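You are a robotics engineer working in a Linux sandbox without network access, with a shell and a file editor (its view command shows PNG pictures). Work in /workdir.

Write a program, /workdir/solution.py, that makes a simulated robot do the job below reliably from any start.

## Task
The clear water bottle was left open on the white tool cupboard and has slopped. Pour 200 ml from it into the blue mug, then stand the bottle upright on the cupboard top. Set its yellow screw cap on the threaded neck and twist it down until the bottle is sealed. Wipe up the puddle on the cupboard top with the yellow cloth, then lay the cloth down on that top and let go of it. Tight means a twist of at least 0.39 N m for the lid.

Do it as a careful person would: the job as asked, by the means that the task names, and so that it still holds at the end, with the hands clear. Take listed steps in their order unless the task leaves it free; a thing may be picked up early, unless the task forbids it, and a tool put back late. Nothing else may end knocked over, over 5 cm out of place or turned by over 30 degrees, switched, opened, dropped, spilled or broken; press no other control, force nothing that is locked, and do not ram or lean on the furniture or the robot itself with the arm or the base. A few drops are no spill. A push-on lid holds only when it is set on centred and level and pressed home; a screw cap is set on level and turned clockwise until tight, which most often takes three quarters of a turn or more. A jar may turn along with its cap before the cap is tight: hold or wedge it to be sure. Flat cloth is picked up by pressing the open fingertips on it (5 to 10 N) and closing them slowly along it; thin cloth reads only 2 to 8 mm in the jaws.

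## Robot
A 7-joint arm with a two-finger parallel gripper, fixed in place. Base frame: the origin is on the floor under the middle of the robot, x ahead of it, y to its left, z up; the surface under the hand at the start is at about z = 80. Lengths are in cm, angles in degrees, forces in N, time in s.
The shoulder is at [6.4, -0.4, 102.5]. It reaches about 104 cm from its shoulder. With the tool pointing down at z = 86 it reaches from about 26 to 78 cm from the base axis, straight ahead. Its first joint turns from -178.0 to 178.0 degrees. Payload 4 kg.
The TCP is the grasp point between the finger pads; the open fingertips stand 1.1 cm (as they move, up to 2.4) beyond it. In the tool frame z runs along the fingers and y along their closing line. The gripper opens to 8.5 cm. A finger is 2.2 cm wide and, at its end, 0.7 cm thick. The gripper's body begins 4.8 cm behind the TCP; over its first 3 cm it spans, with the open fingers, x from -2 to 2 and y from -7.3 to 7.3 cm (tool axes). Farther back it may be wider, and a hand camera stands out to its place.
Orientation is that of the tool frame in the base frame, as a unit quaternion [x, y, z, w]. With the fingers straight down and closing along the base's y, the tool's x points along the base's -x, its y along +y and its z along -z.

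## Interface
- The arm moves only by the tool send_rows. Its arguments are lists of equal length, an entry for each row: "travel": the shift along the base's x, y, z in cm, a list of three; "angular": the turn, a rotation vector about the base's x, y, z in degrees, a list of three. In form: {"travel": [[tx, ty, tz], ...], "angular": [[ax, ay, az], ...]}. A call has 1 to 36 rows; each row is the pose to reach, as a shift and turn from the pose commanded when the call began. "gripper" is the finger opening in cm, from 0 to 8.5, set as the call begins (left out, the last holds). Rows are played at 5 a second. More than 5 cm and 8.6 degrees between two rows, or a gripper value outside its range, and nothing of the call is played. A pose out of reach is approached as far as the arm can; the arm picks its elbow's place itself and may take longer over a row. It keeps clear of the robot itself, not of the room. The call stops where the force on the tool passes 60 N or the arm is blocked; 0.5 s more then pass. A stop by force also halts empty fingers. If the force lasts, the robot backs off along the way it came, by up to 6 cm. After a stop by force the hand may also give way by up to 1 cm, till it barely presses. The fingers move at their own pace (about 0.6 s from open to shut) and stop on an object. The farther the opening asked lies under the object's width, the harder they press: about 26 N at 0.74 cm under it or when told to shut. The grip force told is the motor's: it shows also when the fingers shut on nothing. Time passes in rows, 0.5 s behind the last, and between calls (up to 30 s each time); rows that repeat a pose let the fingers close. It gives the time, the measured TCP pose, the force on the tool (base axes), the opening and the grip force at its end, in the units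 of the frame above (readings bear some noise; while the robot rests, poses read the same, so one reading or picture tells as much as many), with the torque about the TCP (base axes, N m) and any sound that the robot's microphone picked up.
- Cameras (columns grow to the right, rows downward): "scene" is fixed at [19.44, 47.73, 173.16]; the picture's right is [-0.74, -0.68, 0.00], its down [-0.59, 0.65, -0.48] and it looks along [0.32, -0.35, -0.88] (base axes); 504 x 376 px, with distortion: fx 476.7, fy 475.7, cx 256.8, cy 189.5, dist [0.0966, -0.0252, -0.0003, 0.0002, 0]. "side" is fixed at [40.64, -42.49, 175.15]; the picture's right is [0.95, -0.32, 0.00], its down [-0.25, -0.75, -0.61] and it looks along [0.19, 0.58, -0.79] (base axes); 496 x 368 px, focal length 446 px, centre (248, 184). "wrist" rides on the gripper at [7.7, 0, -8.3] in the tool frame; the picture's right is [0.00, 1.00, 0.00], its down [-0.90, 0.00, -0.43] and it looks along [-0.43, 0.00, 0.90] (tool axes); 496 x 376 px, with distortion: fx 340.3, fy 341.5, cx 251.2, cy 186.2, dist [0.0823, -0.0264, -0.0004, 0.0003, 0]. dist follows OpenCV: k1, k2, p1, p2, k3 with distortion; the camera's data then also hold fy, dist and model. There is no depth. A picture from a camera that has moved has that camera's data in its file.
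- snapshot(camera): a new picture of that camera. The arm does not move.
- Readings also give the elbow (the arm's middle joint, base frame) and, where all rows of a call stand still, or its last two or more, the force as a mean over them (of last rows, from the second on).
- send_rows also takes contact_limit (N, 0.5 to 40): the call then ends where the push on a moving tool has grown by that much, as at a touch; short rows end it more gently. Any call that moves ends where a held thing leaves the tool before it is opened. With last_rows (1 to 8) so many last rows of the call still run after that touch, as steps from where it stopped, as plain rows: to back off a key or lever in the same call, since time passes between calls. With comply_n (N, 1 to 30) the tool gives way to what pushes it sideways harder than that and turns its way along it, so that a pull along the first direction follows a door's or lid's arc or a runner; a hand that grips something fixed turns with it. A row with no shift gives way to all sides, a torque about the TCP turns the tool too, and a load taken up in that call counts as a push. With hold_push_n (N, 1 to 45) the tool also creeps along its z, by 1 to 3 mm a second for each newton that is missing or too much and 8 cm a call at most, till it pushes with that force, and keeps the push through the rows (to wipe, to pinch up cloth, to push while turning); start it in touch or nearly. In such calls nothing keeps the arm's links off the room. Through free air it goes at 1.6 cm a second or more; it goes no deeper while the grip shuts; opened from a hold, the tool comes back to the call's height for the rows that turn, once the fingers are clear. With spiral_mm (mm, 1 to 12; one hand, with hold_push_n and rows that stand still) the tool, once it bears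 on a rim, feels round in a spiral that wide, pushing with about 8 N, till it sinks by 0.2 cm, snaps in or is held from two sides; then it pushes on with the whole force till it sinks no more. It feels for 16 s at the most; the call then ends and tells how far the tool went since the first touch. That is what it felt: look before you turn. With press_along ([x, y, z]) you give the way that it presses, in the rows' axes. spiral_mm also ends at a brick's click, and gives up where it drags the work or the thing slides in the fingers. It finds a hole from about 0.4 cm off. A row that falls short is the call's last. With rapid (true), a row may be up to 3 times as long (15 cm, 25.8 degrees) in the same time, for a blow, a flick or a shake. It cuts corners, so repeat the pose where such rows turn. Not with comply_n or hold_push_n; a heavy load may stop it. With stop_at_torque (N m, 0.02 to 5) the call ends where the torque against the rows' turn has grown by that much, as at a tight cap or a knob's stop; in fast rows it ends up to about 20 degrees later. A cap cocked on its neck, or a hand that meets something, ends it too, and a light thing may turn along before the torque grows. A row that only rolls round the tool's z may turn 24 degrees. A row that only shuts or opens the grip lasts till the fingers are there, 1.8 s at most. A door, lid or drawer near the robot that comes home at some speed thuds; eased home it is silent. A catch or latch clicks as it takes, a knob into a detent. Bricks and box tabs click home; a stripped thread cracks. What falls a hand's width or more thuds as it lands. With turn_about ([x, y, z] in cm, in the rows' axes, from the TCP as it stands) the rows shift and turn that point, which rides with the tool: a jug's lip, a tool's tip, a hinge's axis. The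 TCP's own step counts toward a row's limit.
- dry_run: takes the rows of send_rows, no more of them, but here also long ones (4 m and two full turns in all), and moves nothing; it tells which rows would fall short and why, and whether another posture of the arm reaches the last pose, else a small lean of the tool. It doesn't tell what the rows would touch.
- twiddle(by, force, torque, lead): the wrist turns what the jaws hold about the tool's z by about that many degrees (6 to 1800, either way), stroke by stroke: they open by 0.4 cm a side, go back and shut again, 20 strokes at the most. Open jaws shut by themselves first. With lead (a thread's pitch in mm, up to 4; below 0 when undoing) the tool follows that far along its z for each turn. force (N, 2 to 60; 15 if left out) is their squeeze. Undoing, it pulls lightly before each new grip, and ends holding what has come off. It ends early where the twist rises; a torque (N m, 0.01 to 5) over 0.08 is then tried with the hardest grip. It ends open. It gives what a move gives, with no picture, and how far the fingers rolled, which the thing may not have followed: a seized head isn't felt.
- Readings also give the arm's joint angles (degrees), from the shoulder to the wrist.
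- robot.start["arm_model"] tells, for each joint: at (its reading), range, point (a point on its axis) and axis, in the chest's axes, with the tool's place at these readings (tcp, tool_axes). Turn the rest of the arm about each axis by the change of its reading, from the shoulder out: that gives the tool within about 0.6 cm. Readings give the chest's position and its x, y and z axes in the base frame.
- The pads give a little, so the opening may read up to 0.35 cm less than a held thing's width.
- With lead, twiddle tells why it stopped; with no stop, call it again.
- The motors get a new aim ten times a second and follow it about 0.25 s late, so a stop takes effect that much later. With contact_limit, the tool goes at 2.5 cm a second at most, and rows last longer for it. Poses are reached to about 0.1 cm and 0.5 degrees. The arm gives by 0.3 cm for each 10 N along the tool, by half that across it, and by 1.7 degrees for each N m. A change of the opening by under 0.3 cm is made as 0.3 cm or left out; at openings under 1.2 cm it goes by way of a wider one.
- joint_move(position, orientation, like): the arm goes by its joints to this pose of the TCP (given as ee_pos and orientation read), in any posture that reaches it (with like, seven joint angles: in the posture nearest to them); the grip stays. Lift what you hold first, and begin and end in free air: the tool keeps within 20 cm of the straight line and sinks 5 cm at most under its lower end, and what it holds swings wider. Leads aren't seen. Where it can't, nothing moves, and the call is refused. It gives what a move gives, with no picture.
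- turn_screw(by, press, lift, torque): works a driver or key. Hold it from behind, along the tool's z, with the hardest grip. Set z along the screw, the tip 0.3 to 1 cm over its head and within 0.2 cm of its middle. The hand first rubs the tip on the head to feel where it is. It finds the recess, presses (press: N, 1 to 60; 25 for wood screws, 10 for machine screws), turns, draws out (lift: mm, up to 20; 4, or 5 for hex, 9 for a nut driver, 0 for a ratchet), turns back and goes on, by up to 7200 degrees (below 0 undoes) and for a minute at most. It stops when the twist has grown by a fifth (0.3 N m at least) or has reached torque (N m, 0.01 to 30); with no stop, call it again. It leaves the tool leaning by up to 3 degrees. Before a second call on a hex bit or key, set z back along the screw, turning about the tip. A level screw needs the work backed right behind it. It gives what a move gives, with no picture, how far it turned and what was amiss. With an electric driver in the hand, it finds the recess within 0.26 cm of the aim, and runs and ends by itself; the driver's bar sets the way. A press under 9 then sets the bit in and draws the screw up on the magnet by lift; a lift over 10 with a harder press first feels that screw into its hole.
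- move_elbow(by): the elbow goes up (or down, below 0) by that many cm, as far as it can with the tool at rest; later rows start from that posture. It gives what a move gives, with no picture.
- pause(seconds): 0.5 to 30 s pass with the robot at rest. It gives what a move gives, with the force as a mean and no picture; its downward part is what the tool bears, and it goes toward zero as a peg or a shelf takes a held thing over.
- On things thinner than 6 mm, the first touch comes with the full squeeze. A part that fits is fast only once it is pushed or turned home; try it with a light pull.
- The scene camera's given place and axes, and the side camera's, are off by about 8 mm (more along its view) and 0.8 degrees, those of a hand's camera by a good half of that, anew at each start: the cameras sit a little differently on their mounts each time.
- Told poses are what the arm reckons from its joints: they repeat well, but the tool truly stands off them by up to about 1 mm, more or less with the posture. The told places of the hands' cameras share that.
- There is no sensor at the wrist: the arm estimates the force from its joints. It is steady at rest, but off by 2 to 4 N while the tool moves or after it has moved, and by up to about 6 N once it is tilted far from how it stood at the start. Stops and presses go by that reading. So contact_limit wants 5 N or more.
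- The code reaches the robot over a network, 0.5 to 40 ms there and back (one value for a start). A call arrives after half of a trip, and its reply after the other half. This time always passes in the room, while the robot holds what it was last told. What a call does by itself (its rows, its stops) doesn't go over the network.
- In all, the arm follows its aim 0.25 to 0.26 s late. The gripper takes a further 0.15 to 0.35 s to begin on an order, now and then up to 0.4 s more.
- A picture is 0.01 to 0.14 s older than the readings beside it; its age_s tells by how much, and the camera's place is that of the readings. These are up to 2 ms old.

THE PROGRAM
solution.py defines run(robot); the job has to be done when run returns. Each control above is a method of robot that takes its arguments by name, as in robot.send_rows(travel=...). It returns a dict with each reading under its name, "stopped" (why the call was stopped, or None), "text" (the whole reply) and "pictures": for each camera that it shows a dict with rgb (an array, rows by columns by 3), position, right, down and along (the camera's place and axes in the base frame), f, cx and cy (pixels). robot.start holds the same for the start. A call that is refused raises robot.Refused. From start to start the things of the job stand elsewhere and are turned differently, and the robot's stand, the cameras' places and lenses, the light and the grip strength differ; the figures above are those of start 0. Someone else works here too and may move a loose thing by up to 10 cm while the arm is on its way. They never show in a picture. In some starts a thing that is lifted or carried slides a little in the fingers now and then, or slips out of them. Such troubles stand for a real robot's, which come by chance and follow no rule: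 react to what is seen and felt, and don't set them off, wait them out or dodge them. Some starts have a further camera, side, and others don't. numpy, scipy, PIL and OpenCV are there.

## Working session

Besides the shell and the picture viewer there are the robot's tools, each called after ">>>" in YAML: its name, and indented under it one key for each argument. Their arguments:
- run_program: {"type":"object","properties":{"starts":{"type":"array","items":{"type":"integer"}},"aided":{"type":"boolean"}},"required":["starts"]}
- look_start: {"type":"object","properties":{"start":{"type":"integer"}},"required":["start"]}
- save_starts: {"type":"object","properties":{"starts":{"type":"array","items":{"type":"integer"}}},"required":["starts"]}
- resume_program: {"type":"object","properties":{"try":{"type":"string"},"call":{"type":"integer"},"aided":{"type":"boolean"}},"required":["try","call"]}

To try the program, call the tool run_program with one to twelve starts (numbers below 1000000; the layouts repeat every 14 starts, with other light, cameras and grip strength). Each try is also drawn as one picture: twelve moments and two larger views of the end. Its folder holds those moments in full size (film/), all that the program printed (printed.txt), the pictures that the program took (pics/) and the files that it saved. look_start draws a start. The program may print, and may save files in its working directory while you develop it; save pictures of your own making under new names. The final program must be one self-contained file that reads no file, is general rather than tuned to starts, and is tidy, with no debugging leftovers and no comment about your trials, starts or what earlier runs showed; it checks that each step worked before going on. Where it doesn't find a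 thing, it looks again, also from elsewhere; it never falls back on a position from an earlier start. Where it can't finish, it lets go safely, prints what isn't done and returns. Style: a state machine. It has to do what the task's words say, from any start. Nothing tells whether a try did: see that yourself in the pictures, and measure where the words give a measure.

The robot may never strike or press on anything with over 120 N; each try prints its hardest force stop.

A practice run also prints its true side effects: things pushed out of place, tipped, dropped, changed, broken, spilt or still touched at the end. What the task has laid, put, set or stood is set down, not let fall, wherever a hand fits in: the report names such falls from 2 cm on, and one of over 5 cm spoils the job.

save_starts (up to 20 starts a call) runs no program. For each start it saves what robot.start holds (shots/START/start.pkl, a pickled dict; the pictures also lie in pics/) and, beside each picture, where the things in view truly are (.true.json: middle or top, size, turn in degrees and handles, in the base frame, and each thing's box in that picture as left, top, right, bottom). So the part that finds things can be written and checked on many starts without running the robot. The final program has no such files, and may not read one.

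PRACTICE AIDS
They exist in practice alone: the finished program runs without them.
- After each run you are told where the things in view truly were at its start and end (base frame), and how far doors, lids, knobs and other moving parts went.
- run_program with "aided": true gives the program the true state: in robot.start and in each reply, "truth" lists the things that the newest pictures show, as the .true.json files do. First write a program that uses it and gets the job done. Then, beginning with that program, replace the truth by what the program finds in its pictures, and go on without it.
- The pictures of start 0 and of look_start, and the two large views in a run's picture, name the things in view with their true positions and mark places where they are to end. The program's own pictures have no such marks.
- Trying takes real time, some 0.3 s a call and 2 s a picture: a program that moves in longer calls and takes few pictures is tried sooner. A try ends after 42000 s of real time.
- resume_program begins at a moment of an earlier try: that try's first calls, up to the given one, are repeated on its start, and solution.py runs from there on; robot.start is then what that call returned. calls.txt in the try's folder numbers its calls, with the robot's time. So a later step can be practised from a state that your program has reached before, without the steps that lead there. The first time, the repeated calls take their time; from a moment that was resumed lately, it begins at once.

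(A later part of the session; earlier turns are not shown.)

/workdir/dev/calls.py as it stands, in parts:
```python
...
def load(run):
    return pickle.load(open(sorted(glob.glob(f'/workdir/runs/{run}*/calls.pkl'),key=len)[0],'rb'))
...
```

>>> run_program:
  starts: [20,9,4,5]
  aided: true

```text
start 20: the program ran to its end; ended at 591 s after 336 calls; force stops 0; side effects: none; picture: runs/049_start20/film.png
truly, at the start (base frame, cm): water bottle middle [61.9, 21.5, 90.6], turned 62.0 degrees; mug middle [53.3, 30.9, 84.7], turned -69.0 degrees; tool cupboard top top [64.8, 4.0, 80.0], turned -45.0 degrees; microfibre cloth middle [42.5, 15.9, 80.3], its own corners [[58.9, 15.7, 80.5], [43.4, 31.9, 80.3], [27.0, 16.3, 80.4], [42.4, 0.1, 80.3]], 100% lying open; top left parts cabinet drawer middle [72.5, 11.1, 103.4], slid to 0.0 (shut 0.0, open 12.5); middle left parts cabinet drawer middle [72.5, 11.1, 93.7], slid to 0.0 (shut 0.0, open 12.5); nut middle [71.7, 8.6, 91.3], turned -110.0 degrees; lid middle [58.7, 3.5, 80.6], turned 135.0 degrees; top second parts cabinet drawer middle [79.4, 4.2, 103.4], slid to 0.0 (shut 0.0, open 12.5); middle second parts cabinet drawer middle [79.4, 4.2, 93.7], slid to 0.0 (shut 0.0, open 12.5); bottom left parts cabinet drawer middle [72.5, 11.1, 84.0], slid to 0.0 (shut 0.0, open 12.5); washer middle [78.6, 1.7, 91.0], turned -110.0 degrees; nut middle [71.7, 8.6, 81.6], turned -110.0 degrees; top third parts cabinet drawer middle [86.2, -2.6, 103.4], slid to 0.0 (shut 0.0, open 12.5); bottom second parts cabinet drawer middle [79.4, 4.2, 84.0], slid to 0.0 (shut 0.0, open 12.5)
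truly, at the end (base frame, cm): water bottle middle [63.3, 21.2, 90.6], turned -121.0 degrees; mug middle [53.3, 30.9, 84.7], turned -69.0 degrees; tool cupboard top top [64.8, 4.0, 80.0], turned -45.0 degrees; microfibre cloth middle [42.5, 16.4, 82.1], its own corners [[46.5, 16.7, 80.2], [41.3, 24.6, 80.4], [38.3, 22.0, 80.4], [41.0, 11.2, 80.2]], 25% lying open; top left parts cabinet drawer middle [72.5, 11.1, 103.4], slid to 0.0 (shut 0.0, open 12.5); masking tape middle [72.8, -19.1, 81.2], turned 135.0 degrees; middle left parts cabinet drawer middle [72.5, 11.1, 93.7], slid to 0.0 (shut 0.0, open 12.5); top second parts cabinet drawer middle [79.4, 4.2, 103.4], slid to 0.0 (shut 0.0, open 12.5); washer middle [78.6, 1.7, 91.0], turned -110.0 degrees; lid middle [63.3, 21.2, 101.0], turned 120.0 degrees; middle second parts cabinet drawer middle [79.4, 4.2, 93.7], slid to 0.0 (shut 0.0, open 12.5); nut middle [71.7, 8.6, 81.6], turned -110.0 degrees; bottom left parts cabinet drawer middle [72.5, 11.1, 84.0], slid to 0.0 (shut 0.0, open 12.5); washer middle [78.6, 1.7, 81.3], turned -110.0 degrees; top third parts cabinet drawer middle [86.2, -2.6, 103.4], slid to 0.0 (shut 0.0, open 12.5); bottom second parts cabinet drawer middle [79.4, 4.2, 84.0], slid to 0.0 (shut 0.0, open 12.5)
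truly, parts that move: top left parts cabinet drawer slides from 0 (shut) to 125 (open) mm: 0 at the start, 0 to 0 on the way, 0 at the end; middle left parts cabinet drawer slides from 0 (shut) to 125 (open) mm: 0 at the start, 0 to 0 on the way, 0 at the end; top second parts cabinet drawer slides from 0 (shut) to 125 (open) mm: 0 at the start, 0 to 0 on the way, 0 at the end; middle second parts cabinet drawer slides from 0 (shut) to 125 (open) mm: 0 at the start, 0 to 0 on the way, 0 at the end; bottom left parts cabinet drawer slides from 0 (shut) to 125 (open) mm: 0 at the start, 0 to 0 on the way, 0 at the end; top third parts cabinet drawer slides from 0 (shut) to 125 (open) mm: 0 at the start, 0 to 0 on the way, 0 at the end; bottom second parts cabinet drawer slides from 0 (shut) to 125 (open) mm: 0 at the start, 0 to 0 on the way, 0 at the end; middle third parts cabinet drawer slides from 0 (shut) to 125 (open) mm: 0 at the start, 0 to 0 on the way, 0 at the end
The mug holds 196 ml.
The cap took a twist of 0.53 N m.
The job is done.
survey / take_bottle / pour / stand_bottle / save_bottle / stand_bottle / check_mug / take_bottle / pour / stand_bottle / check_mug / take_bottle / pour / stand_bottle / check_mug / take_cap / set_cap / cap_is_on / thread_cap / thread_cap / tighten_cap / twist_in_corner / check_puddle / take_cloth / wipe / lay_cloth / check_top

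start 9: the program ran to its end; ended at 541 s after 314 calls; force stops 0; side effects: none; picture: runs/049_start9/film.png
truly, at the start (base frame, cm): water bottle middle [68.8, 23.1, 90.6], turned 165.0 degrees; mug middle [55.4, 35.4, 84.7], turned 131.0 degrees; tool cupboard top top [68.3, 7.5, 80.0], turned -45.0 degrees; microfibre cloth middle [46.0, 19.4, 80.3], its own corners [[62.4, 19.2, 80.5], [46.9, 35.4, 80.3], [30.5, 19.9, 80.4], [46.0, 3.7, 80.3]], 100% lying open; top left parts cabinet drawer middle [76.1, 14.6, 103.4], slid to 0.0 (shut 0.0, open 12.5); lid middle [62.2, 7.1, 80.6], turned 135.0 degrees
truly, at the end (base frame, cm): water bottle middle [66.6, 24.8, 90.6], turned 58.0 degrees; mug middle [55.4, 35.4, 84.7], turned 131.0 degrees; tool cupboard top top [68.3, 7.5, 80.0], turned -45.0 degrees; microfibre cloth middle [44.2, 17.4, 82.0], its own corners [[49.1, 18.3, 80.2], [38.4, 19.9, 80.2], [36.8, 21.7, 80.3], [44.8, 15.0, 80.3]], 28% lying open; top left parts cabinet drawer middle [76.1, 14.6, 103.4], slid to 0.0 (shut 0.0, open 12.5); lid middle [66.6, 24.8, 101.0], turned 167.0 degrees; middle left parts cabinet drawer middle [76.1, 14.6, 93.7], slid to 0.0 (shut 0.0, open 12.5); top second parts cabinet drawer middle [82.9, 7.8, 103.4], slid to 0.0 (shut 0.0, open 12.5); middle second parts cabinet drawer middle [82.9, 7.8, 93.7], slid to 0.0 (shut 0.0, open 12.5); nut middle [75.2, 12.1, 81.6], turned -110.0 degrees; bottom left parts cabinet drawer middle [76.1, 14.6, 84.0], slid to 0.0 (shut 0.0, open 12.5); masking tape middle [76.4, -15.6, 81.2], turned 135.0 degrees; bottom second parts cabinet drawer middle [82.9, 7.8, 84.0], slid to 0.0 (shut 0.0, open 12.5); washer middle [82.1, 5.2, 81.3], turned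 -110.0 degrees; top third parts cabinet drawer middle [89.8, 0.9, 103.4], slid to 0.0 (shut 0.0, open 12.5); middle third parts cabinet drawer middle [89.8, 0.9, 93.7], slid to 0.0 (shut 0.0, open 12.5)
truly, parts that move: top left parts cabinet drawer slides from 0 (shut) to 125 (open) mm: 0 at the start, 0 to 0 on the way, 0 at the end; middle left parts cabinet drawer slides from 0 (shut) to 125 (open) mm: 0 at the start, 0 to 0 on the way, 0 at the end; top second parts cabinet drawer slides from 0 (shut) to 125 (open) mm: 0 at the start, 0 to 0 on the way, 0 at the end; middle second parts cabinet drawer slides from 0 (shut) to 125 (open) mm: 0 at the start, 0 to 0 on the way, 0 at the end; bottom left parts cabinet drawer slides from 0 (shut) to 125 (open) mm: 0 at the start, 0 to 0 on the way, 0 at the end; top third parts cabinet drawer slides from 0 (shut) to 125 (open) mm: 0 at the start, 0 to 0 on the way, 0 at the end; bottom second parts cabinet drawer slides from 0 (shut) to 125 (open) mm: 0 at the start, 0 to 0 on the way, 0 at the end; middle third parts cabinet drawer slides from 0 (shut) to 125 (open) mm: 0 at the start, 0 to 0 on the way, 0 at the end
The mug holds 199 ml.
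The cap took a twist of 0.67 N m.
The job is done.
survey / take_bottle / pour / stand_bottle / check_mug / take_bottle / pour / stand_bottle / check_mug / take_bottle / pour / stand_bottle / check_mug / take_cap / set_cap / cap_is_on / thread_cap / tighten_cap / twist_in_corner / check_puddle / take_cloth / wipe / lay_cloth / check_top

start 4: the program ran to its end; ended at 487 s after 276 calls; force stops 0; side effects: none; picture: runs/049_start4/film.png
truly, at the start (base frame, cm): water bottle middle [57.6, 32.0, 90.6], turned 70.0 degrees; mug middle [44.0, 38.8, 84.7], turned 140.0 degrees; tool cupboard top top [61.2, 7.5, 80.0], turned -45.0 degrees; microfibre cloth middle [39.0, 19.4, 80.3], its own corners [[55.3, 19.2, 80.5], [39.9, 35.4, 80.3], [23.4, 19.9, 80.4], [38.9, 3.7, 80.3]], 100% lying open; top left parts cabinet drawer middle [69.0, 14.6, 103.4], slid to 0.0 (shut 0.0, open 12.5); middle left parts cabinet drawer middle [69.0, 14.6, 93.7], slid to 0.0 (shut 0.0, open 12.5); nut middle [68.2, 12.1, 91.3], turned -110.0 degrees; lid middle [55.2, 7.1, 80.6], turned 135.0 degrees; top second parts cabinet drawer middle [75.9, 7.8, 103.4], slid to 0.0 (shut 0.0, open 12.5); bottom left parts cabinet drawer middle [69.0, 14.6, 84.0], slid to 0.0 (shut 0.0, open 12.5)
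truly, at the end (base frame, cm): water bottle middle [59.6, 25.8, 90.6], turned -106.0 degrees; mug middle [44.0, 38.8, 84.7], turned 140.0 degrees; tool cupboard top top [61.2, 7.5, 80.0], turned -45.0 degrees; microfibre cloth middle [37.0, 17.7, 81.8], its own corners [[40.3, 22.3, 80.3], [33.1, 21.2, 80.3], [28.7, 23.3, 80.3], [40.8, 15.0, 80.2]], 30% lying open; top left parts cabinet drawer middle [69.0, 14.6, 103.4], slid to 0.0 (shut 0.0, open 12.5); nut middle [68.2, 12.1, 91.3], turned -110.0 degrees; middle left parts cabinet drawer middle [69.0, 14.6, 93.7], slid to 0.0 (shut 0.0, open 12.5); lid middle [59.6, 25.8, 101.0], turned -1.0 degrees; top second parts cabinet drawer middle [75.9, 7.8, 103.4], slid to 0.0 (shut 0.0, open 12.5); washer middle [75.0, 5.2, 91.0], turned -110.0 degrees; middle second parts cabinet drawer middle [75.9, 7.8, 93.7], slid to 0.0 (shut 0.0, open 12.5); bottom left parts cabinet drawer middle [69.0, 14.6, 84.0], slid to 0.0 (shut 0.0, open 12.5); nut middle [68.2, 12.1, 81.6], turned -110.0 degrees; bottom second parts cabinet drawer middle [75.9, 7.8, 84.0], slid to 0.0 (shut 0.0, open 12.5); nut middle [70.4, 17.7, 81.6], turned -135.0 degrees; washer middle [75.0, 5.2, 81.3], turned -110.0 degrees
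truly, parts that move: top left parts cabinet drawer slides from 0 (shut) to 125 (open) mm: 0 at the start, 0 to 0 on the way, 0 at the end; middle left parts cabinet drawer slides from 0 (shut) to 125 (open) mm: 0 at the start, 0 to 0 on the way, 0 at the end; top second parts cabinet drawer slides from 0 (shut) to 125 (open) mm: 0 at the start, 0 to 0 on the way, 0 at the end; bottom left parts cabinet drawer slides from 0 (shut) to 125 (open) mm: 0 at the start, 0 to 0 on the way, 0 at the end; middle second parts cabinet drawer slides from 0 (shut) to 125 (open) mm: 0 at the start, 0 to 0 on the way, 0 at the end; top third parts cabinet drawer slides from 0 (shut) to 125 (open) mm: 0 at the start, 0 to 0 on the way, 0 at the end; middle third parts cabinet drawer slides from 0 (shut) to 125 (open) mm: 0 at the start, 0 to 0 on the way, 0 at the end; bottom second parts cabinet drawer slides from 0 (shut) to 125 (open) mm: 0 at the start, 0 to 0 on the way, 0 at the end
The mug holds 201 ml.
The cap took a twist of 0.68 N m.
The job is done.
survey / take_bottle / pour / stand_bottle / check_mug / take_bottle / save_bottle / take_bottle / pour / stand_bottle / check_mug / take_bottle / pour / stand_bottle / check_mug / take_cap / set_cap / cap_is_on / thread_cap / tighten_cap / twist_in_corner / check_puddle / take_cloth / wipe / lay_cloth / check_top

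start 5: the program ran to its end; ended at 469 s after 269 calls; force stops 0; side effects: none; picture: runs/049_start5/film.png
truly, at the start (base frame, cm): water bottle middle [59.0, 33.6, 90.6], turned 63.0 degrees; mug middle [51.3, 46.3, 84.7], turned -18.0 degrees; tool cupboard top top [64.8, 11.0, 80.0], turned -45.0 degrees; microfibre cloth middle [42.5, 23.0, 80.3], its own corners [[58.9, 22.7, 80.5], [43.4, 38.9, 80.3], [27.0, 23.4, 80.4], [42.4, 7.2, 80.3]], 100% lying open
truly, at the end (base frame, cm): water bottle middle [63.2, 29.6, 90.6], turned -131.0 degrees; mug middle [51.3, 46.3, 84.7], turned -18.0 degrees; tool cupboard top top [64.8, 11.0, 80.0], turned -45.0 degrees; microfibre cloth middle [40.6, 22.7, 81.7], its own corners [[44.0, 22.2, 80.2], [35.4, 24.4, 80.9], [30.3, 28.3, 80.3], [43.0, 14.4, 80.3]], 39% lying open; top left parts cabinet drawer middle [72.5, 18.2, 103.4], slid to 0.0 (shut 0.0, open 12.5); nut middle [71.7, 15.6, 91.3], turned -110.0 degrees; middle left parts cabinet drawer middle [72.5, 18.2, 93.7], slid to 0.0 (shut 0.0, open 12.5); lid middle [63.2, 29.6, 101.0], turned 5.0 degrees; top second parts cabinet drawer middle [79.4, 11.3, 103.4], slid to 0.0 (shut 0.0, open 12.5); washer middle [78.6, 8.8, 91.0], turned -110.0 degrees; middle second parts cabinet drawer middle [79.4, 11.3, 93.7], slid to 0.0 (shut 0.0, open 12.5); nut middle [71.7, 15.6, 81.6], turned -110.0 degrees; bottom left parts cabinet drawer middle [72.5, 18.2, 84.0], slid to 0.0 (shut 0.0, open 12.5); masking tape middle [72.8, -12.0, 81.2], turned 135.0 degrees; bottom second parts cabinet drawer middle [79.4, 11.3, 84.0], slid to 0.0 (shut 0.0, open 12.5); washer middle [78.6, 8.8, 81.3], turned -110.0 degrees
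truly, parts that move: top left parts cabinet drawer slides from 0 (shut) to 125 (open) mm: 0 at the start, 0 to 0 on the way, 0 at the end; middle left parts cabinet drawer slides from 0 (shut) to 125 (open) mm: 0 at the start, 0 to 0 on the way, 0 at the end; top second parts cabinet drawer slides from 0 (shut) to 125 (open) mm: 0 at the start, 0 to 0 on the way, 0 at the end; middle second parts cabinet drawer slides from 0 (shut) to 125 (open) mm: 0 at the start, 0 to 0 on the way, 0 at the end; top third parts cabinet drawer slides from 0 (shut) to 125 (open) mm: 0 at the start, 0 to 0 on the way, 0 at the end; bottom left parts cabinet drawer slides from 0 (shut) to 125 (open) mm: 0 at the start, 0 to 0 on the way, 0 at the end; middle third parts cabinet drawer slides from 0 (shut) to 125 (open) mm: 0 at the start, 0 to 0 on the way, 0 at the end; bottom second parts cabinet drawer slides from 0 (shut) to 125 (open) mm: 0 at the start, 0 to 0 on the way, 0 at the end
The mug holds 198 ml.
The cap took a twist of 0.46 N m.
The job is done.
survey / take_bottle / pour / stand_bottle / check_mug / take_bottle / pour / stand_bottle / check_mug / take_bottle / pour / stand_bottle / check_mug / take_cap / set_cap / cap_is_on / thread_cap / tighten_cap / twist_in_corner / check_puddle / take_cloth / wipe / lay_cloth / check_top
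```

```bash
cd /workdir; for s in 20 9 4 5; do echo == $s; cat runs/049_start$s/log.txt; done
```

```text
== 20
   ! 3 joint_move refused: it found no way there; nothing moved [-26.  -9.  -0. 120. -38.  40.  59.]
survey #1-12 t=25 cpu=3 | mug 0.53 bottle 0.19 tape 0.12 cap 0.17
take_bottle #13-25 t=46 cpu=1 | mug 0.53 tape 0.11 cap 0.17 tilt 0 grip 10.5 inhand [0.09 0.02 0.15]
   flow poured 173 fill 377
pour #26-48 t=74 cpu=1 | mug 0.53 tape 0.11 cap 0.17 ML 173 left 204 inhand [0.16 0.02 0.16]
stand_bottle #49-56 t=82 cpu=1 | mug 0.53 tape 0.11 cap 0.17 tilt 3 grip 11.6
save_bottle #57-57 t=83 cpu=0 | mug 0.53 tape 0.11 cap 0.17 tilt 3 grip 11.6
stand_bottle #58-65 t=94 cpu=1 | mug 0.53 tape 0.11 cap 0.17 bottle 0.17 tilt 0 grip 11.6
check_mug #66-78 t=116 cpu=2 | mug 0.36 tape 0.15 cap 0.10 bottle 0.13 ML 179 left 204
take_bottle #79-90 t=140 cpu=1 | mug 0.36 tape 0.17 cap 0.10 tilt 1 grip 10.5 inhand [-0.3   0.01  0.05]
   flow poured 18 fill 210
pour #91-109 t=162 cpu=1 | mug 0.36 tape 0.17 cap 0.10 ML 197 left 191 inhand [-0.32 -0.04  0.04]
stand_bottle #110-127 t=183 cpu=1 | mug 0.36 tape 0.17 cap 0.10 bottle 0.17 tilt 0 grip 10.5
check_mug #128-140 t=206 cpu=2 | mug 0.35 tape 0.14 cap 0.09 bottle 0.18 ML 192 left 191
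take_bottle #141-152 t=229 cpu=1 | mug 0.35 tape 0.14 cap 0.09 tilt 0 grip 10.5 inhand [0.14 0.02 0.2 ]
   flow poured 7 fill 197
pour #153-168 t=248 cpu=1 | mug 0.35 tape 0.14 cap 0.09 ML 199 left 190 inhand [ 0.1  -0.04  0.13]
stand_bottle #169-184 t=267 cpu=1 | mug 0.35 tape 0.14 cap 0.09 bottle 0.13 tilt 0 grip 10.5
check_mug #185-195 t=290 cpu=2 | mug 0.34 tape 0.13 cap 0.08 bottle 0.10 ML 196 left 190
take_cap #196-205 t=310 cpu=1 | mug 0.36 tape 0.16 bottle 0.12
set_cap #206-221 t=334 cpu=0 | mug 0.35 tape 0.15 bottle 0.20 REL -141.0 lid z 101.3
cap_is_on #222-224 t=338 cpu=0 | mug 0.34 tape 0.15 bottle 0.11 tilt 0 grip 10.5
thread_cap #225-229 t=348 cpu=1 | mug 0.35 tape 0.13 bottle 0.12 REL -141.0 lid z 101.3
thread_cap #230-261 t=410 cpu=1 | mug 0.35 tape 0.13 bottle 0.10 REL 103.0 lid z 101.0
tighten_cap #262-269 t=426 cpu=1 | mug 0.34 tape 0.12 bottle 3.99 REL 103.0 lid z 101.0
   twist 0.53 squeeze 30
twist_in_corner #270-291 t=479 cpu=0 | mug 0.34 tape 0.12 bottle 0.15 REL 119.0 lid z 101.0
check_puddle #292-294 t=488 cpu=0 | mug 0.34 tape 0.12 bottle 0.15
take_cloth #295-309 t=524 cpu=1 | mug 0.34 tape 0.12 bottle 0.15
wipe #310-326 t=566 cpu=0 | mug 0.34 tape 0.12 bottle 0.15
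lay_cloth #327-330 t=575 cpu=0 | mug 0.34 tape 0.12 bottle 0.15
check_top #331-336 t=592 cpu=1 | mug 0.34 tape 0.06 bottle 0.16 REL 119.0 lid z 101.0
== 9
survey #1-13 t=24 cpu=4 | mug 0.09 bottle 0.15 tape 0.08 cap 0.13
take_bottle #14-22 t=38 cpu=0 | mug 0.11 tape 0.12 cap 0.13 tilt 0 grip 10.5 inhand [ 0.21 -0.06  0.29]
   flow poured 174 fill 336
pour #23-46 t=66 cpu=1 | mug 0.11 tape 0.12 cap 0.13 ML 174 left 162 inhand [ 0.18 -0.05  0.22]
stand_bottle #47-54 t=76 cpu=1 | mug 0.11 tape 0.12 cap 0.13 bottle 0.27 tilt 0 grip 10.5
check_mug #55-64 t=92 cpu=2 | mug 0.35 tape 0.12 cap 0.12 bottle 0.20 ML 171 left 162
take_bottle #65-76 t=114 cpu=1 | mug 0.35 tape 0.12 cap 0.12 tilt 1 grip 10.5 inhand [ 0.13 -0.04  0.34]
   flow poured 25 fill 163
pour #77-95 t=137 cpu=1 | mug 0.35 tape 0.12 cap 0.12 ML 197 left 138 inhand [ 0.01 -0.01  0.27]
stand_bottle #96-113 t=158 cpu=1 | mug 0.35 tape 0.12 cap 0.12 bottle 0.19 tilt 0 grip 10.5
check_mug #114-119 t=169 cpu=1 | mug 0.18 tape 0.09 cap 0.10 bottle 0.06 ML 193 left 138
take_bottle #120-131 t=188 cpu=1 | mug 0.17 tape 0.09 cap 0.10 tilt 0 grip 10.5 inhand [0.1  0.01 0.06]
   flow poured 6 fill 133
pour #132-154 t=216 cpu=1 | mug 0.17 tape 0.09 cap 0.10 ML 199 left 126 inhand [ 0.03  0.03 -0.1 ]
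stand_bottle #155-166 t=231 cpu=1 | mug 0.17 tape 0.09 cap 0.10 bottle 0.08 tilt 0 grip 10.5
check_mug #167-180 t=262 cpu=2 | mug 0.15 tape 0.14 cap 0.13 bottle 0.08 ML 199 left 126
take_cap #181-190 t=284 cpu=1 | mug 0.13 tape 0.17 bottle 0.06
set_cap #191-202 t=302 cpu=0 | mug 0.13 tape 0.16 bottle 0.11 REL -13.0 lid z 101.3
cap_is_on #203-205 t=306 cpu=0 | mug 0.13 tape 0.16 bottle 0.01 tilt 0 grip 10.5
thread_cap #206-240 t=369 cpu=1 | mug 0.11 tape 0.13 bottle 0.07 REL -129.0 lid z 101.0
tighten_cap #241-248 t=386 cpu=1 | mug 0.11 tape 0.10 bottle 3.70 REL -129.0 lid z 101.0
   twist 0.67 squeeze 34
twist_in_corner #249-270 t=437 cpu=0 | mug 0.11 tape 0.10 bottle 0.10 REL -109.0 lid z 101.0
check_puddle #271-273 t=445 cpu=0 | mug 0.11 tape 0.07 bottle 0.09
take_cloth #274-288 t=480 cpu=1 | mug 0.11 tape 0.07 bottle 0.09
wipe #289-305 t=523 cpu=0 | mug 0.11 tape 0.07 bottle 0.09
lay_cloth #306-309 t=531 cpu=0 | mug 0.11 tape 0.07 bottle 0.09
check_top #310-314 t=541 cpu=1 | mug 0.12 tape 0.08 bottle 0.09 REL -109.0 lid z 101.0
== 4
   ! 7 joint_move refused: it found no way there; nothing moved [-37. -10.  -0. 108. -38.  94. 108.]
survey #1-11 t=21 cpu=3 | cap 0.26 mug 0.07 bottle 0.27 tape 0.23
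take_bottle #12-24 t=44 cpu=1 | cap 0.27 mug 0.08 tape 0.24 tilt 0 grip 10.5 inhand [ 0.1  -0.03  0.3 ]
   flow poured 171 fill 347
pour #25-42 t=67 cpu=1 | cap 0.27 mug 0.08 tape 0.24 ML 171 left 176 inhand [0.   0.03 0.24]
stand_bottle #43-50 t=78 cpu=0 | cap 0.27 mug 0.08 tape 0.24 bottle 0.33 tilt 0 grip 10.5
check_mug #51-57 t=87 cpu=1 | cap 0.20 mug 0.05 tape 0.14 bottle 0.16 ML 186 left 176
take_bottle #58-65 t=102 cpu=0 | cap 0.20 mug 0.05 tape 0.14 tilt 0 grip 12.1 inhand [-1.56  0.06  0.6 ]
save_bottle #66-71 t=110 cpu=0 | cap 0.20 mug 0.05 tape 0.14 bottle 0.22 tilt 0 grip 12.1
take_bottle #72-80 t=119 cpu=1 | cap 0.20 mug 0.05 tape 0.14 tilt 0 grip 10.5 inhand [0.15 0.05 0.2 ]
   flow poured 12 fill 176
pour #81-98 t=140 cpu=1 | cap 0.20 mug 0.05 tape 0.14 ML 198 left 163 inhand [ 0.09 -0.02  0.2 ]
stand_bottle #99-104 t=148 cpu=1 | cap 0.20 mug 0.05 tape 0.14 bottle 0.10 tilt 0 grip 10.5
check_mug #105-111 t=157 cpu=1 | cap 0.17 mug 0.04 tape 0.10 bottle 0.04 ML 190 left 163
take_bottle #112-121 t=173 cpu=1 | cap 0.18 mug 0.04 tape 0.10 tilt 0 grip 10.5 inhand [ 0.08 -0.01  0.12]
   flow poured 8 fill 157
pour #122-139 t=194 cpu=1 | cap 0.18 mug 0.04 tape 0.10 ML 198 left 150 inhand [0.02 0.01 0.01]
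stand_bottle #140-145 t=203 cpu=0 | cap 0.18 mug 0.04 tape 0.10 bottle 0.13 tilt 0 grip 10.5
check_mug #146-150 t=212 cpu=1 | cap 0.16 mug 0.05 tape 0.09 bottle 0.11 ML 201 left 150
take_cap #151-158 t=233 cpu=0 | mug 0.06 tape 0.03 bottle 0.10
set_cap #159-169 t=248 cpu=0 | mug 0.05 tape 0.03 bottle 0.23 REL -5.0 lid z 101.3
cap_is_on #170-172 t=252 cpu=0 | mug 0.04 tape 0.05 bottle 0.15 tilt 0 grip 10.5
thread_cap #173-203 t=310 cpu=1 | mug 0.05 tape 0.05 bottle 0.01 REL -120.0 lid z 101.0
tighten_cap #204-210 t=326 cpu=1 | mug 0.05 tape 0.05 bottle 5.67 REL -120.0 lid z 101.0
   twist 0.68 squeeze 27
twist_in_corner #211-232 t=378 cpu=0 | mug 0.07 tape 0.11 bottle 0.12 REL -105.0 lid z 101.0
check_puddle #233-235 t=388 cpu=1 | mug 0.07 tape 0.11 bottle 0.12
take_cloth #236-250 t=428 cpu=1 | mug 0.07 tape 0.11 bottle 0.12
wipe #251-267 t=470 cpu=0 | mug 0.07 tape 0.31 bottle 0.12
lay_cloth #268-271 t=478 cpu=0 | mug 0.07 tape 0.31 bottle 0.12
check_top #272-276 t=488 cpu=1 | mug 0.06 tape 0.32 bottle 0.11 REL -105.0 lid z 101.0
== 5
survey #1-13 t=21 cpu=4 | mug 0.17 bottle 0.09 tape 0.08 cap 0.06
take_bottle #14-23 t=36 cpu=1 | mug 0.19 tape 0.11 cap 0.05 tilt 1 grip 10.5 inhand [-0.01  0.07  0.2 ]
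   flow poured 171 fill 345
pour #24-43 t=60 cpu=1 | mug 0.19 tape 0.11 cap 0.05 ML 171 left 174 inhand [0.05 0.05 0.18]
stand_bottle #44-49 t=68 cpu=0 | mug 0.19 tape 0.11 cap 0.05 bottle 0.09 tilt 0 grip 10.5
check_mug #50-57 t=79 cpu=1 | mug 0.23 tape 0.10 cap 0.13 bottle 0.17 ML 172 left 174
take_bottle #58-68 t=96 cpu=1 | mug 0.23 tape 0.10 cap 0.13 tilt 0 grip 10.5 inhand [0.14 0.07 0.26]
   flow poured 24 fill 174
pour #69-86 t=118 cpu=1 | mug 0.23 tape 0.10 cap 0.13 ML 196 left 149 inhand [0.11 0.08 0.23]
stand_bottle #87-92 t=127 cpu=0 | mug 0.23 tape 0.10 cap 0.13 bottle 0.17 tilt 0 grip 10.5
check_mug #93-100 t=137 cpu=1 | mug 0.25 tape 0.13 cap 0.15 bottle 0.19 ML 190 left 149
take_bottle #101-111 t=154 cpu=1 | mug 0.25 tape 0.13 cap 0.15 tilt 0 grip 10.5 inhand [0.11 0.09 0.19]
   flow poured 10 fill 149
pour #112-130 t=176 cpu=1 | mug 0.25 tape 0.13 cap 0.15 ML 200 left 139 inhand [0.04 0.04 0.23]
stand_bottle #131-136 t=184 cpu=0 | mug 0.25 tape 0.13 cap 0.15 bottle 0.12 tilt 0 grip 10.5
check_mug #137-142 t=195 cpu=1 | mug 0.26 tape 0.14 cap 0.16 bottle 0.13 ML 198 left 139
take_cap #143-150 t=216 cpu=0 | mug 0.24 tape 0.11 bottle 0.12
set_cap #151-160 t=231 cpu=0 | mug 0.24 tape 0.10 bottle 0.16 REL -35.0 lid z 101.3
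cap_is_on #161-163 t=234 cpu=0 | mug 0.24 tape 0.10 bottle 0.05 tilt 0 grip 10.5
thread_cap #164-196 t=295 cpu=1 | mug 0.24 tape 0.10 bottle 0.16 REL -150.0 lid z 101.0
tighten_cap #197-203 t=309 cpu=1 | mug 0.25 tape 0.12 bottle 4.17 REL -150.0 lid z 101.0
   twist 0.46 squeeze 30
twist_in_corner #204-225 t=365 cpu=0 | mug 0.25 tape 0.12 bottle 0.05 REL -136.0 lid z 101.0
check_puddle #226-228 t=374 cpu=0 | mug 0.24 tape 0.09 bottle 0.06
take_cloth #229-243 t=409 cpu=1 | mug 0.24 tape 0.09 bottle 0.06
wipe #244-260 t=452 cpu=0 | mug 0.24 tape 0.09 bottle 0.06
lay_cloth #261-264 t=460 cpu=0 | mug 0.24 tape 0.09 bottle 0.06
check_top #265-269 t=469 cpu=1 | mug 0.24 tape 0.09 bottle 0.06 REL -136.0 lid z 101.0
```

View /workdir/runs/049_start20/film.png

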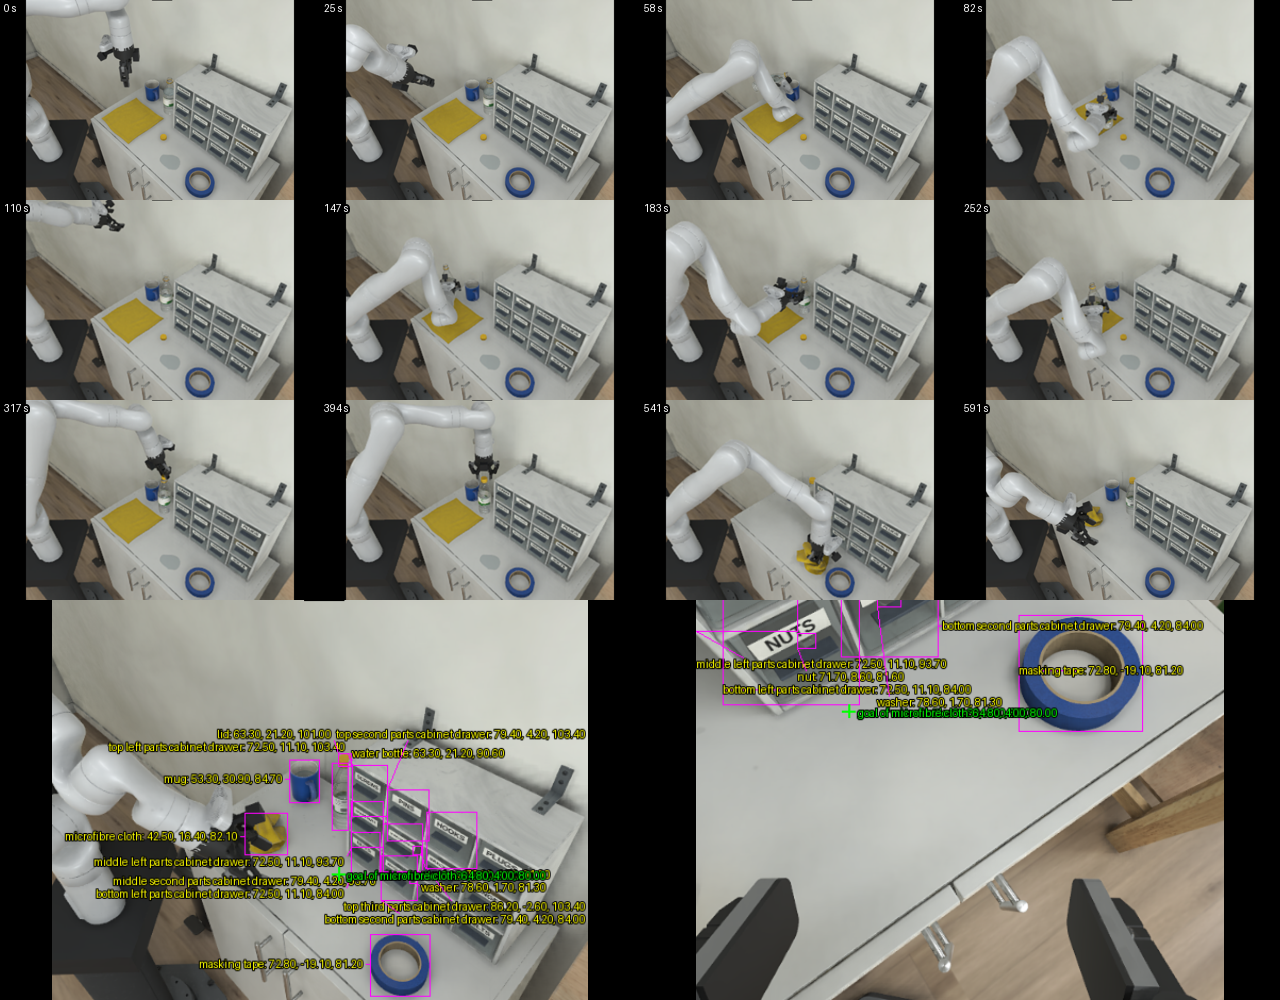

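```bash
cd /workdir; cat dev/t_twist.py; python3 dev/t_twist.py 049_start5 049_start4 049_start20 049_start9 2>&1 | head -90; ls runs | tail -30
```

```text
import sys; sys.path[:0]=['/workdir/dev','/workdir/src']
from p5_job import *; from calls import load
for run in sys.argv[1:]:
    o=[]; first=None
    for c in load(run)['calls']:
        if c['state']=='twist_in_corner' and c['call']=='send_rows':
            k=c['args']
            if 'press_along' in k:
                ax=np.array(k['press_along']); first=first if first is not None else prev
                o.append('%s%.0f F%.0f T%.2f d%.2f'%('P' if len(k['travel'])==12 else 'tw',k['hold_push_n'],-np.dot(c['force'],ax),-np.dot(c['wrist_torque'],ax),np.dot(np.subtract(c['ee_pos'],first),ax)))
            elif first is not None: o.append('r%d T%.2f'%(len(k['travel']),-np.dot(c['wrist_torque'],ax)))
            prev=c['ee_pos']
    print(run,' | '.join(o[:22]))
049_start5 P26 F24 T0.30 d0.07 | tw26 F25 T0.76 d0.15 | tw26 F26 T0.65 d0.19 | r2 T0.02 | r9 T0.16 | P30 F28 T0.28 d0.16 | tw30 F28 T0.69 d0.28 | tw30 F29 T0.48 d0.34 | r2 T0.09 | r9 T0.07 | P33 F32 T0.29 d0.32 | tw33 F29 T0.71 d0.51 | tw33 F28 T0.65 d1.03 | r2 T0.19 | r16 T0.11 | r17 T0.09 | r5 T0.15 | r4 T0.15 | r5 T-0.25
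049_start4 P23 F22 T0.22 d-0.01 | tw23 F19 T0.50 d0.03 | tw23 F21 T0.33 d0.09 | r2 T0.18 | r9 T0.17 | P26 F25 T0.42 d0.04 | tw26 F24 T0.59 d0.25 | tw26 F27 T0.71 d0.44 | r2 T0.23 | r9 T0.15 | P29 F27 T0.10 d0.47 | tw29 F29 T0.78 d0.53 | tw29 F28 T0.73 d0.61 | r2 T-0.02 | r16 T-0.02 | r17 T-0.19 | r5 T-0.06 | r4 T-0.04 | r5 T0.04
049_start20 P25 F24 T-0.01 d0.04 | tw25 F25 T0.21 d0.13 | tw25 F23 T0.27 d0.18 | r2 T-0.26 | r9 T-0.19 | P29 F27 T-0.07 d0.15 | tw29 F29 T0.46 d0.28 | tw29 F26 T0.28 d0.36 | r2 T-0.16 | r9 T-0.25 | P32 F31 T-0.14 d0.32 | tw32 F30 T0.19 d0.45 | tw32 F26 T0.27 d0.78 | r2 T-0.06 | r16 T-0.36 | r17 T-0.06 | r5 T0.08 | r4 T0.05 | r5 T-0.19
049_start9 P31 F30 T-0.13 d0.03 | tw31 F30 T0.14 d0.08 | tw31 F30 T0.54 d0.26 | r2 T-0.02 | r9 T0.03 | P35 F35 T-0.16 d0.29 | tw35 F34 T0.38 d0.44 | tw35 F33 T0.30 d0.51 | r2 T-0.09 | r2 T-0.24 | r9 T-0.25 | P38 F38 T-0.15 d0.50 | tw38 F38 T0.06 d0.97 | r2 T-0.25 | r16 T-0.21 | r17 T0.22 | r5 T0.17 | r4 T0.19 | r5 T0.23
037_start26
037_start27
037_start29
037_start3
037_start30
037_start31
038_start0
038_start3
039_start0
039_start2
039_start3
039_start6
040_start3
041_start101
042_start11
042_start20
042_start22
042_start26
042_start31
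042_start9
043_start20
044_start20
045_start20
046_start20
047_start20
048_start20
049_start20
049_start4
049_start5
049_start9
```

```bash
cd /workdir; cat > dev/t_twist2.py <<'E'
import sys,glob,os,re; sys.path[:0]=['/workdir/dev','/workdir/src']
from p5_job import *; from calls import load
rows=[]
for d in sorted(glob.glob('runs/0[34]*'))+sorted(glob.glob('runs/0[5-9]*')):
    run=os.path.basename(d)
    if not os.path.exists(d+'/calls.pkl'): continue
    try: cs=load(run)['calls']
    except Exception: continue
    tw=[];P=[];un=[];F=[];ax=None;sq=0
    for c in cs:
        if c['state']=='twist_in_corner' and c['call']=='send_rows':
            k=c['args']
            if 'press_along' in k:
                ax=np.array(k['press_along']); sq=c['grasp_force']
                (P if len(k['travel'])==12 else tw).append(-np.dot(c['wrist_torque'],ax))
                if len(k['travel'])!=12: F.append(-np.dot(c['force'],ax))
            elif ax is not None and len(k['travel']) in(2,9): un.append(-np.dot(c['wrist_torque'],ax))
    if not tw or not un: continue
    log=open(d+'/log.txt').read()
    a=re.findall(r'thread_cap .*REL (-?[\d.]+)',log); b=re.findall(r'twist_in_corner .*REL (-?[\d.]+)',log)
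    dr=(float(b[-1])-float(a[-1])+180)%360-180 if a and b else np.nan
    print('%-12s sq %2.0f n %d Fmean %.0f Fmax %.0f  T-un %.2f  T-P %.2f  c %.4f  dREL %.0f'%(run,sq,len(tw),np.mean(F),max(F),np.mean(tw)-np.mean(un),np.mean(tw)-np.mean(P),(np.mean(tw)-np.mean(un))/np.mean(F),dr))
E
python3 dev/t_twist2.py; ls dev
```

```text
039_start0   sq 26 n 5 Fmean 25 Fmax 29  T-un 0.32  T-P 0.29  c 0.0124  dREL 16
039_start2   sq 35 n 6 Fmean 24 Fmax 27  T-un 0.32  T-P 0.27  c 0.0131  dREL 13
039_start3   sq 44 n 6 Fmean 26 Fmax 28  T-un 0.40  T-P 0.36  c 0.0154  dREL 18
039_start6   sq 37 n 6 Fmean 26 Fmax 29  T-un 0.36  T-P 0.31  c 0.0142  dREL 16
042_start11  sq 37 n 2 Fmean 28 Fmax 29  T-un 0.46  T-P 0.35  c 0.0164  dREL 16
042_start22  sq 37 n 2 Fmean 28 Fmax 29  T-un 0.45  T-P 0.40  c 0.0159  dREL 15
042_start26  sq 37 n 5 Fmean 32 Fmax 36  T-un 0.48  T-P 0.42  c 0.0152  dREL 23
042_start31  sq 43 n 6 Fmean 35 Fmax 41  T-un 0.64  T-P 0.69  c 0.0181  dREL 25
049_start20  sq 30 n 6 Fmean 27 Fmax 30  T-un 0.46  T-P 0.35  c 0.0175  dREL 16
049_start4   sq 27 n 6 Fmean 24 Fmax 29  T-un 0.47  T-P 0.36  c 0.0190  dREL 15
049_start5   sq 30 n 6 Fmean 27 Fmax 29  T-un 0.55  T-P 0.37  c 0.0201  dREL 14
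049_start9   sq 34 n 5 Fmean 33 Fmax 38  T-un 0.42  T-P 0.43  c 0.0127  dREL 20
__pycache__
build.py
calls.py
corner.py
ed.py
exp1.py
exp10.py
exp11.py
exp12.py
exp13.py
exp14.py
exp15.py
exp16.py
exp2.py
exp3.py
exp4.py
exp5.py
exp6.py
exp7.py
exp8.py
exp9.py
exp_cal.py
exp_hook.py
exp_hop.py
exp_pour.py
exp_rub.py
exp_slip.py
exp_tw.py
fur.py
harness.py
hybrid.py
k1.py
lay.py
lib.py
m1.py
mont.py
pics.py
pics2.py
rect.py
replay.py
sheet.py
stage1.py
t_dbg.py
t_false.py
t_fill.py
t_fill0.py
t_fits.py
t_fix.py
t_flow.py
t_flow2.py
t_flow3.py
t_flow4.py
t_flow5.py
t_flow6.py
t_fur.py
t_marks.py
t_meter.py
t_mug.py
t_mug2.py
t_plan.py
t_pud.py
t_ring.py
t_ring2.py
t_setcap.py
t_setcap2.py
t_tilt2.py
t_tilts.py
t_twist.py
t_twist2.py
use.sh
```

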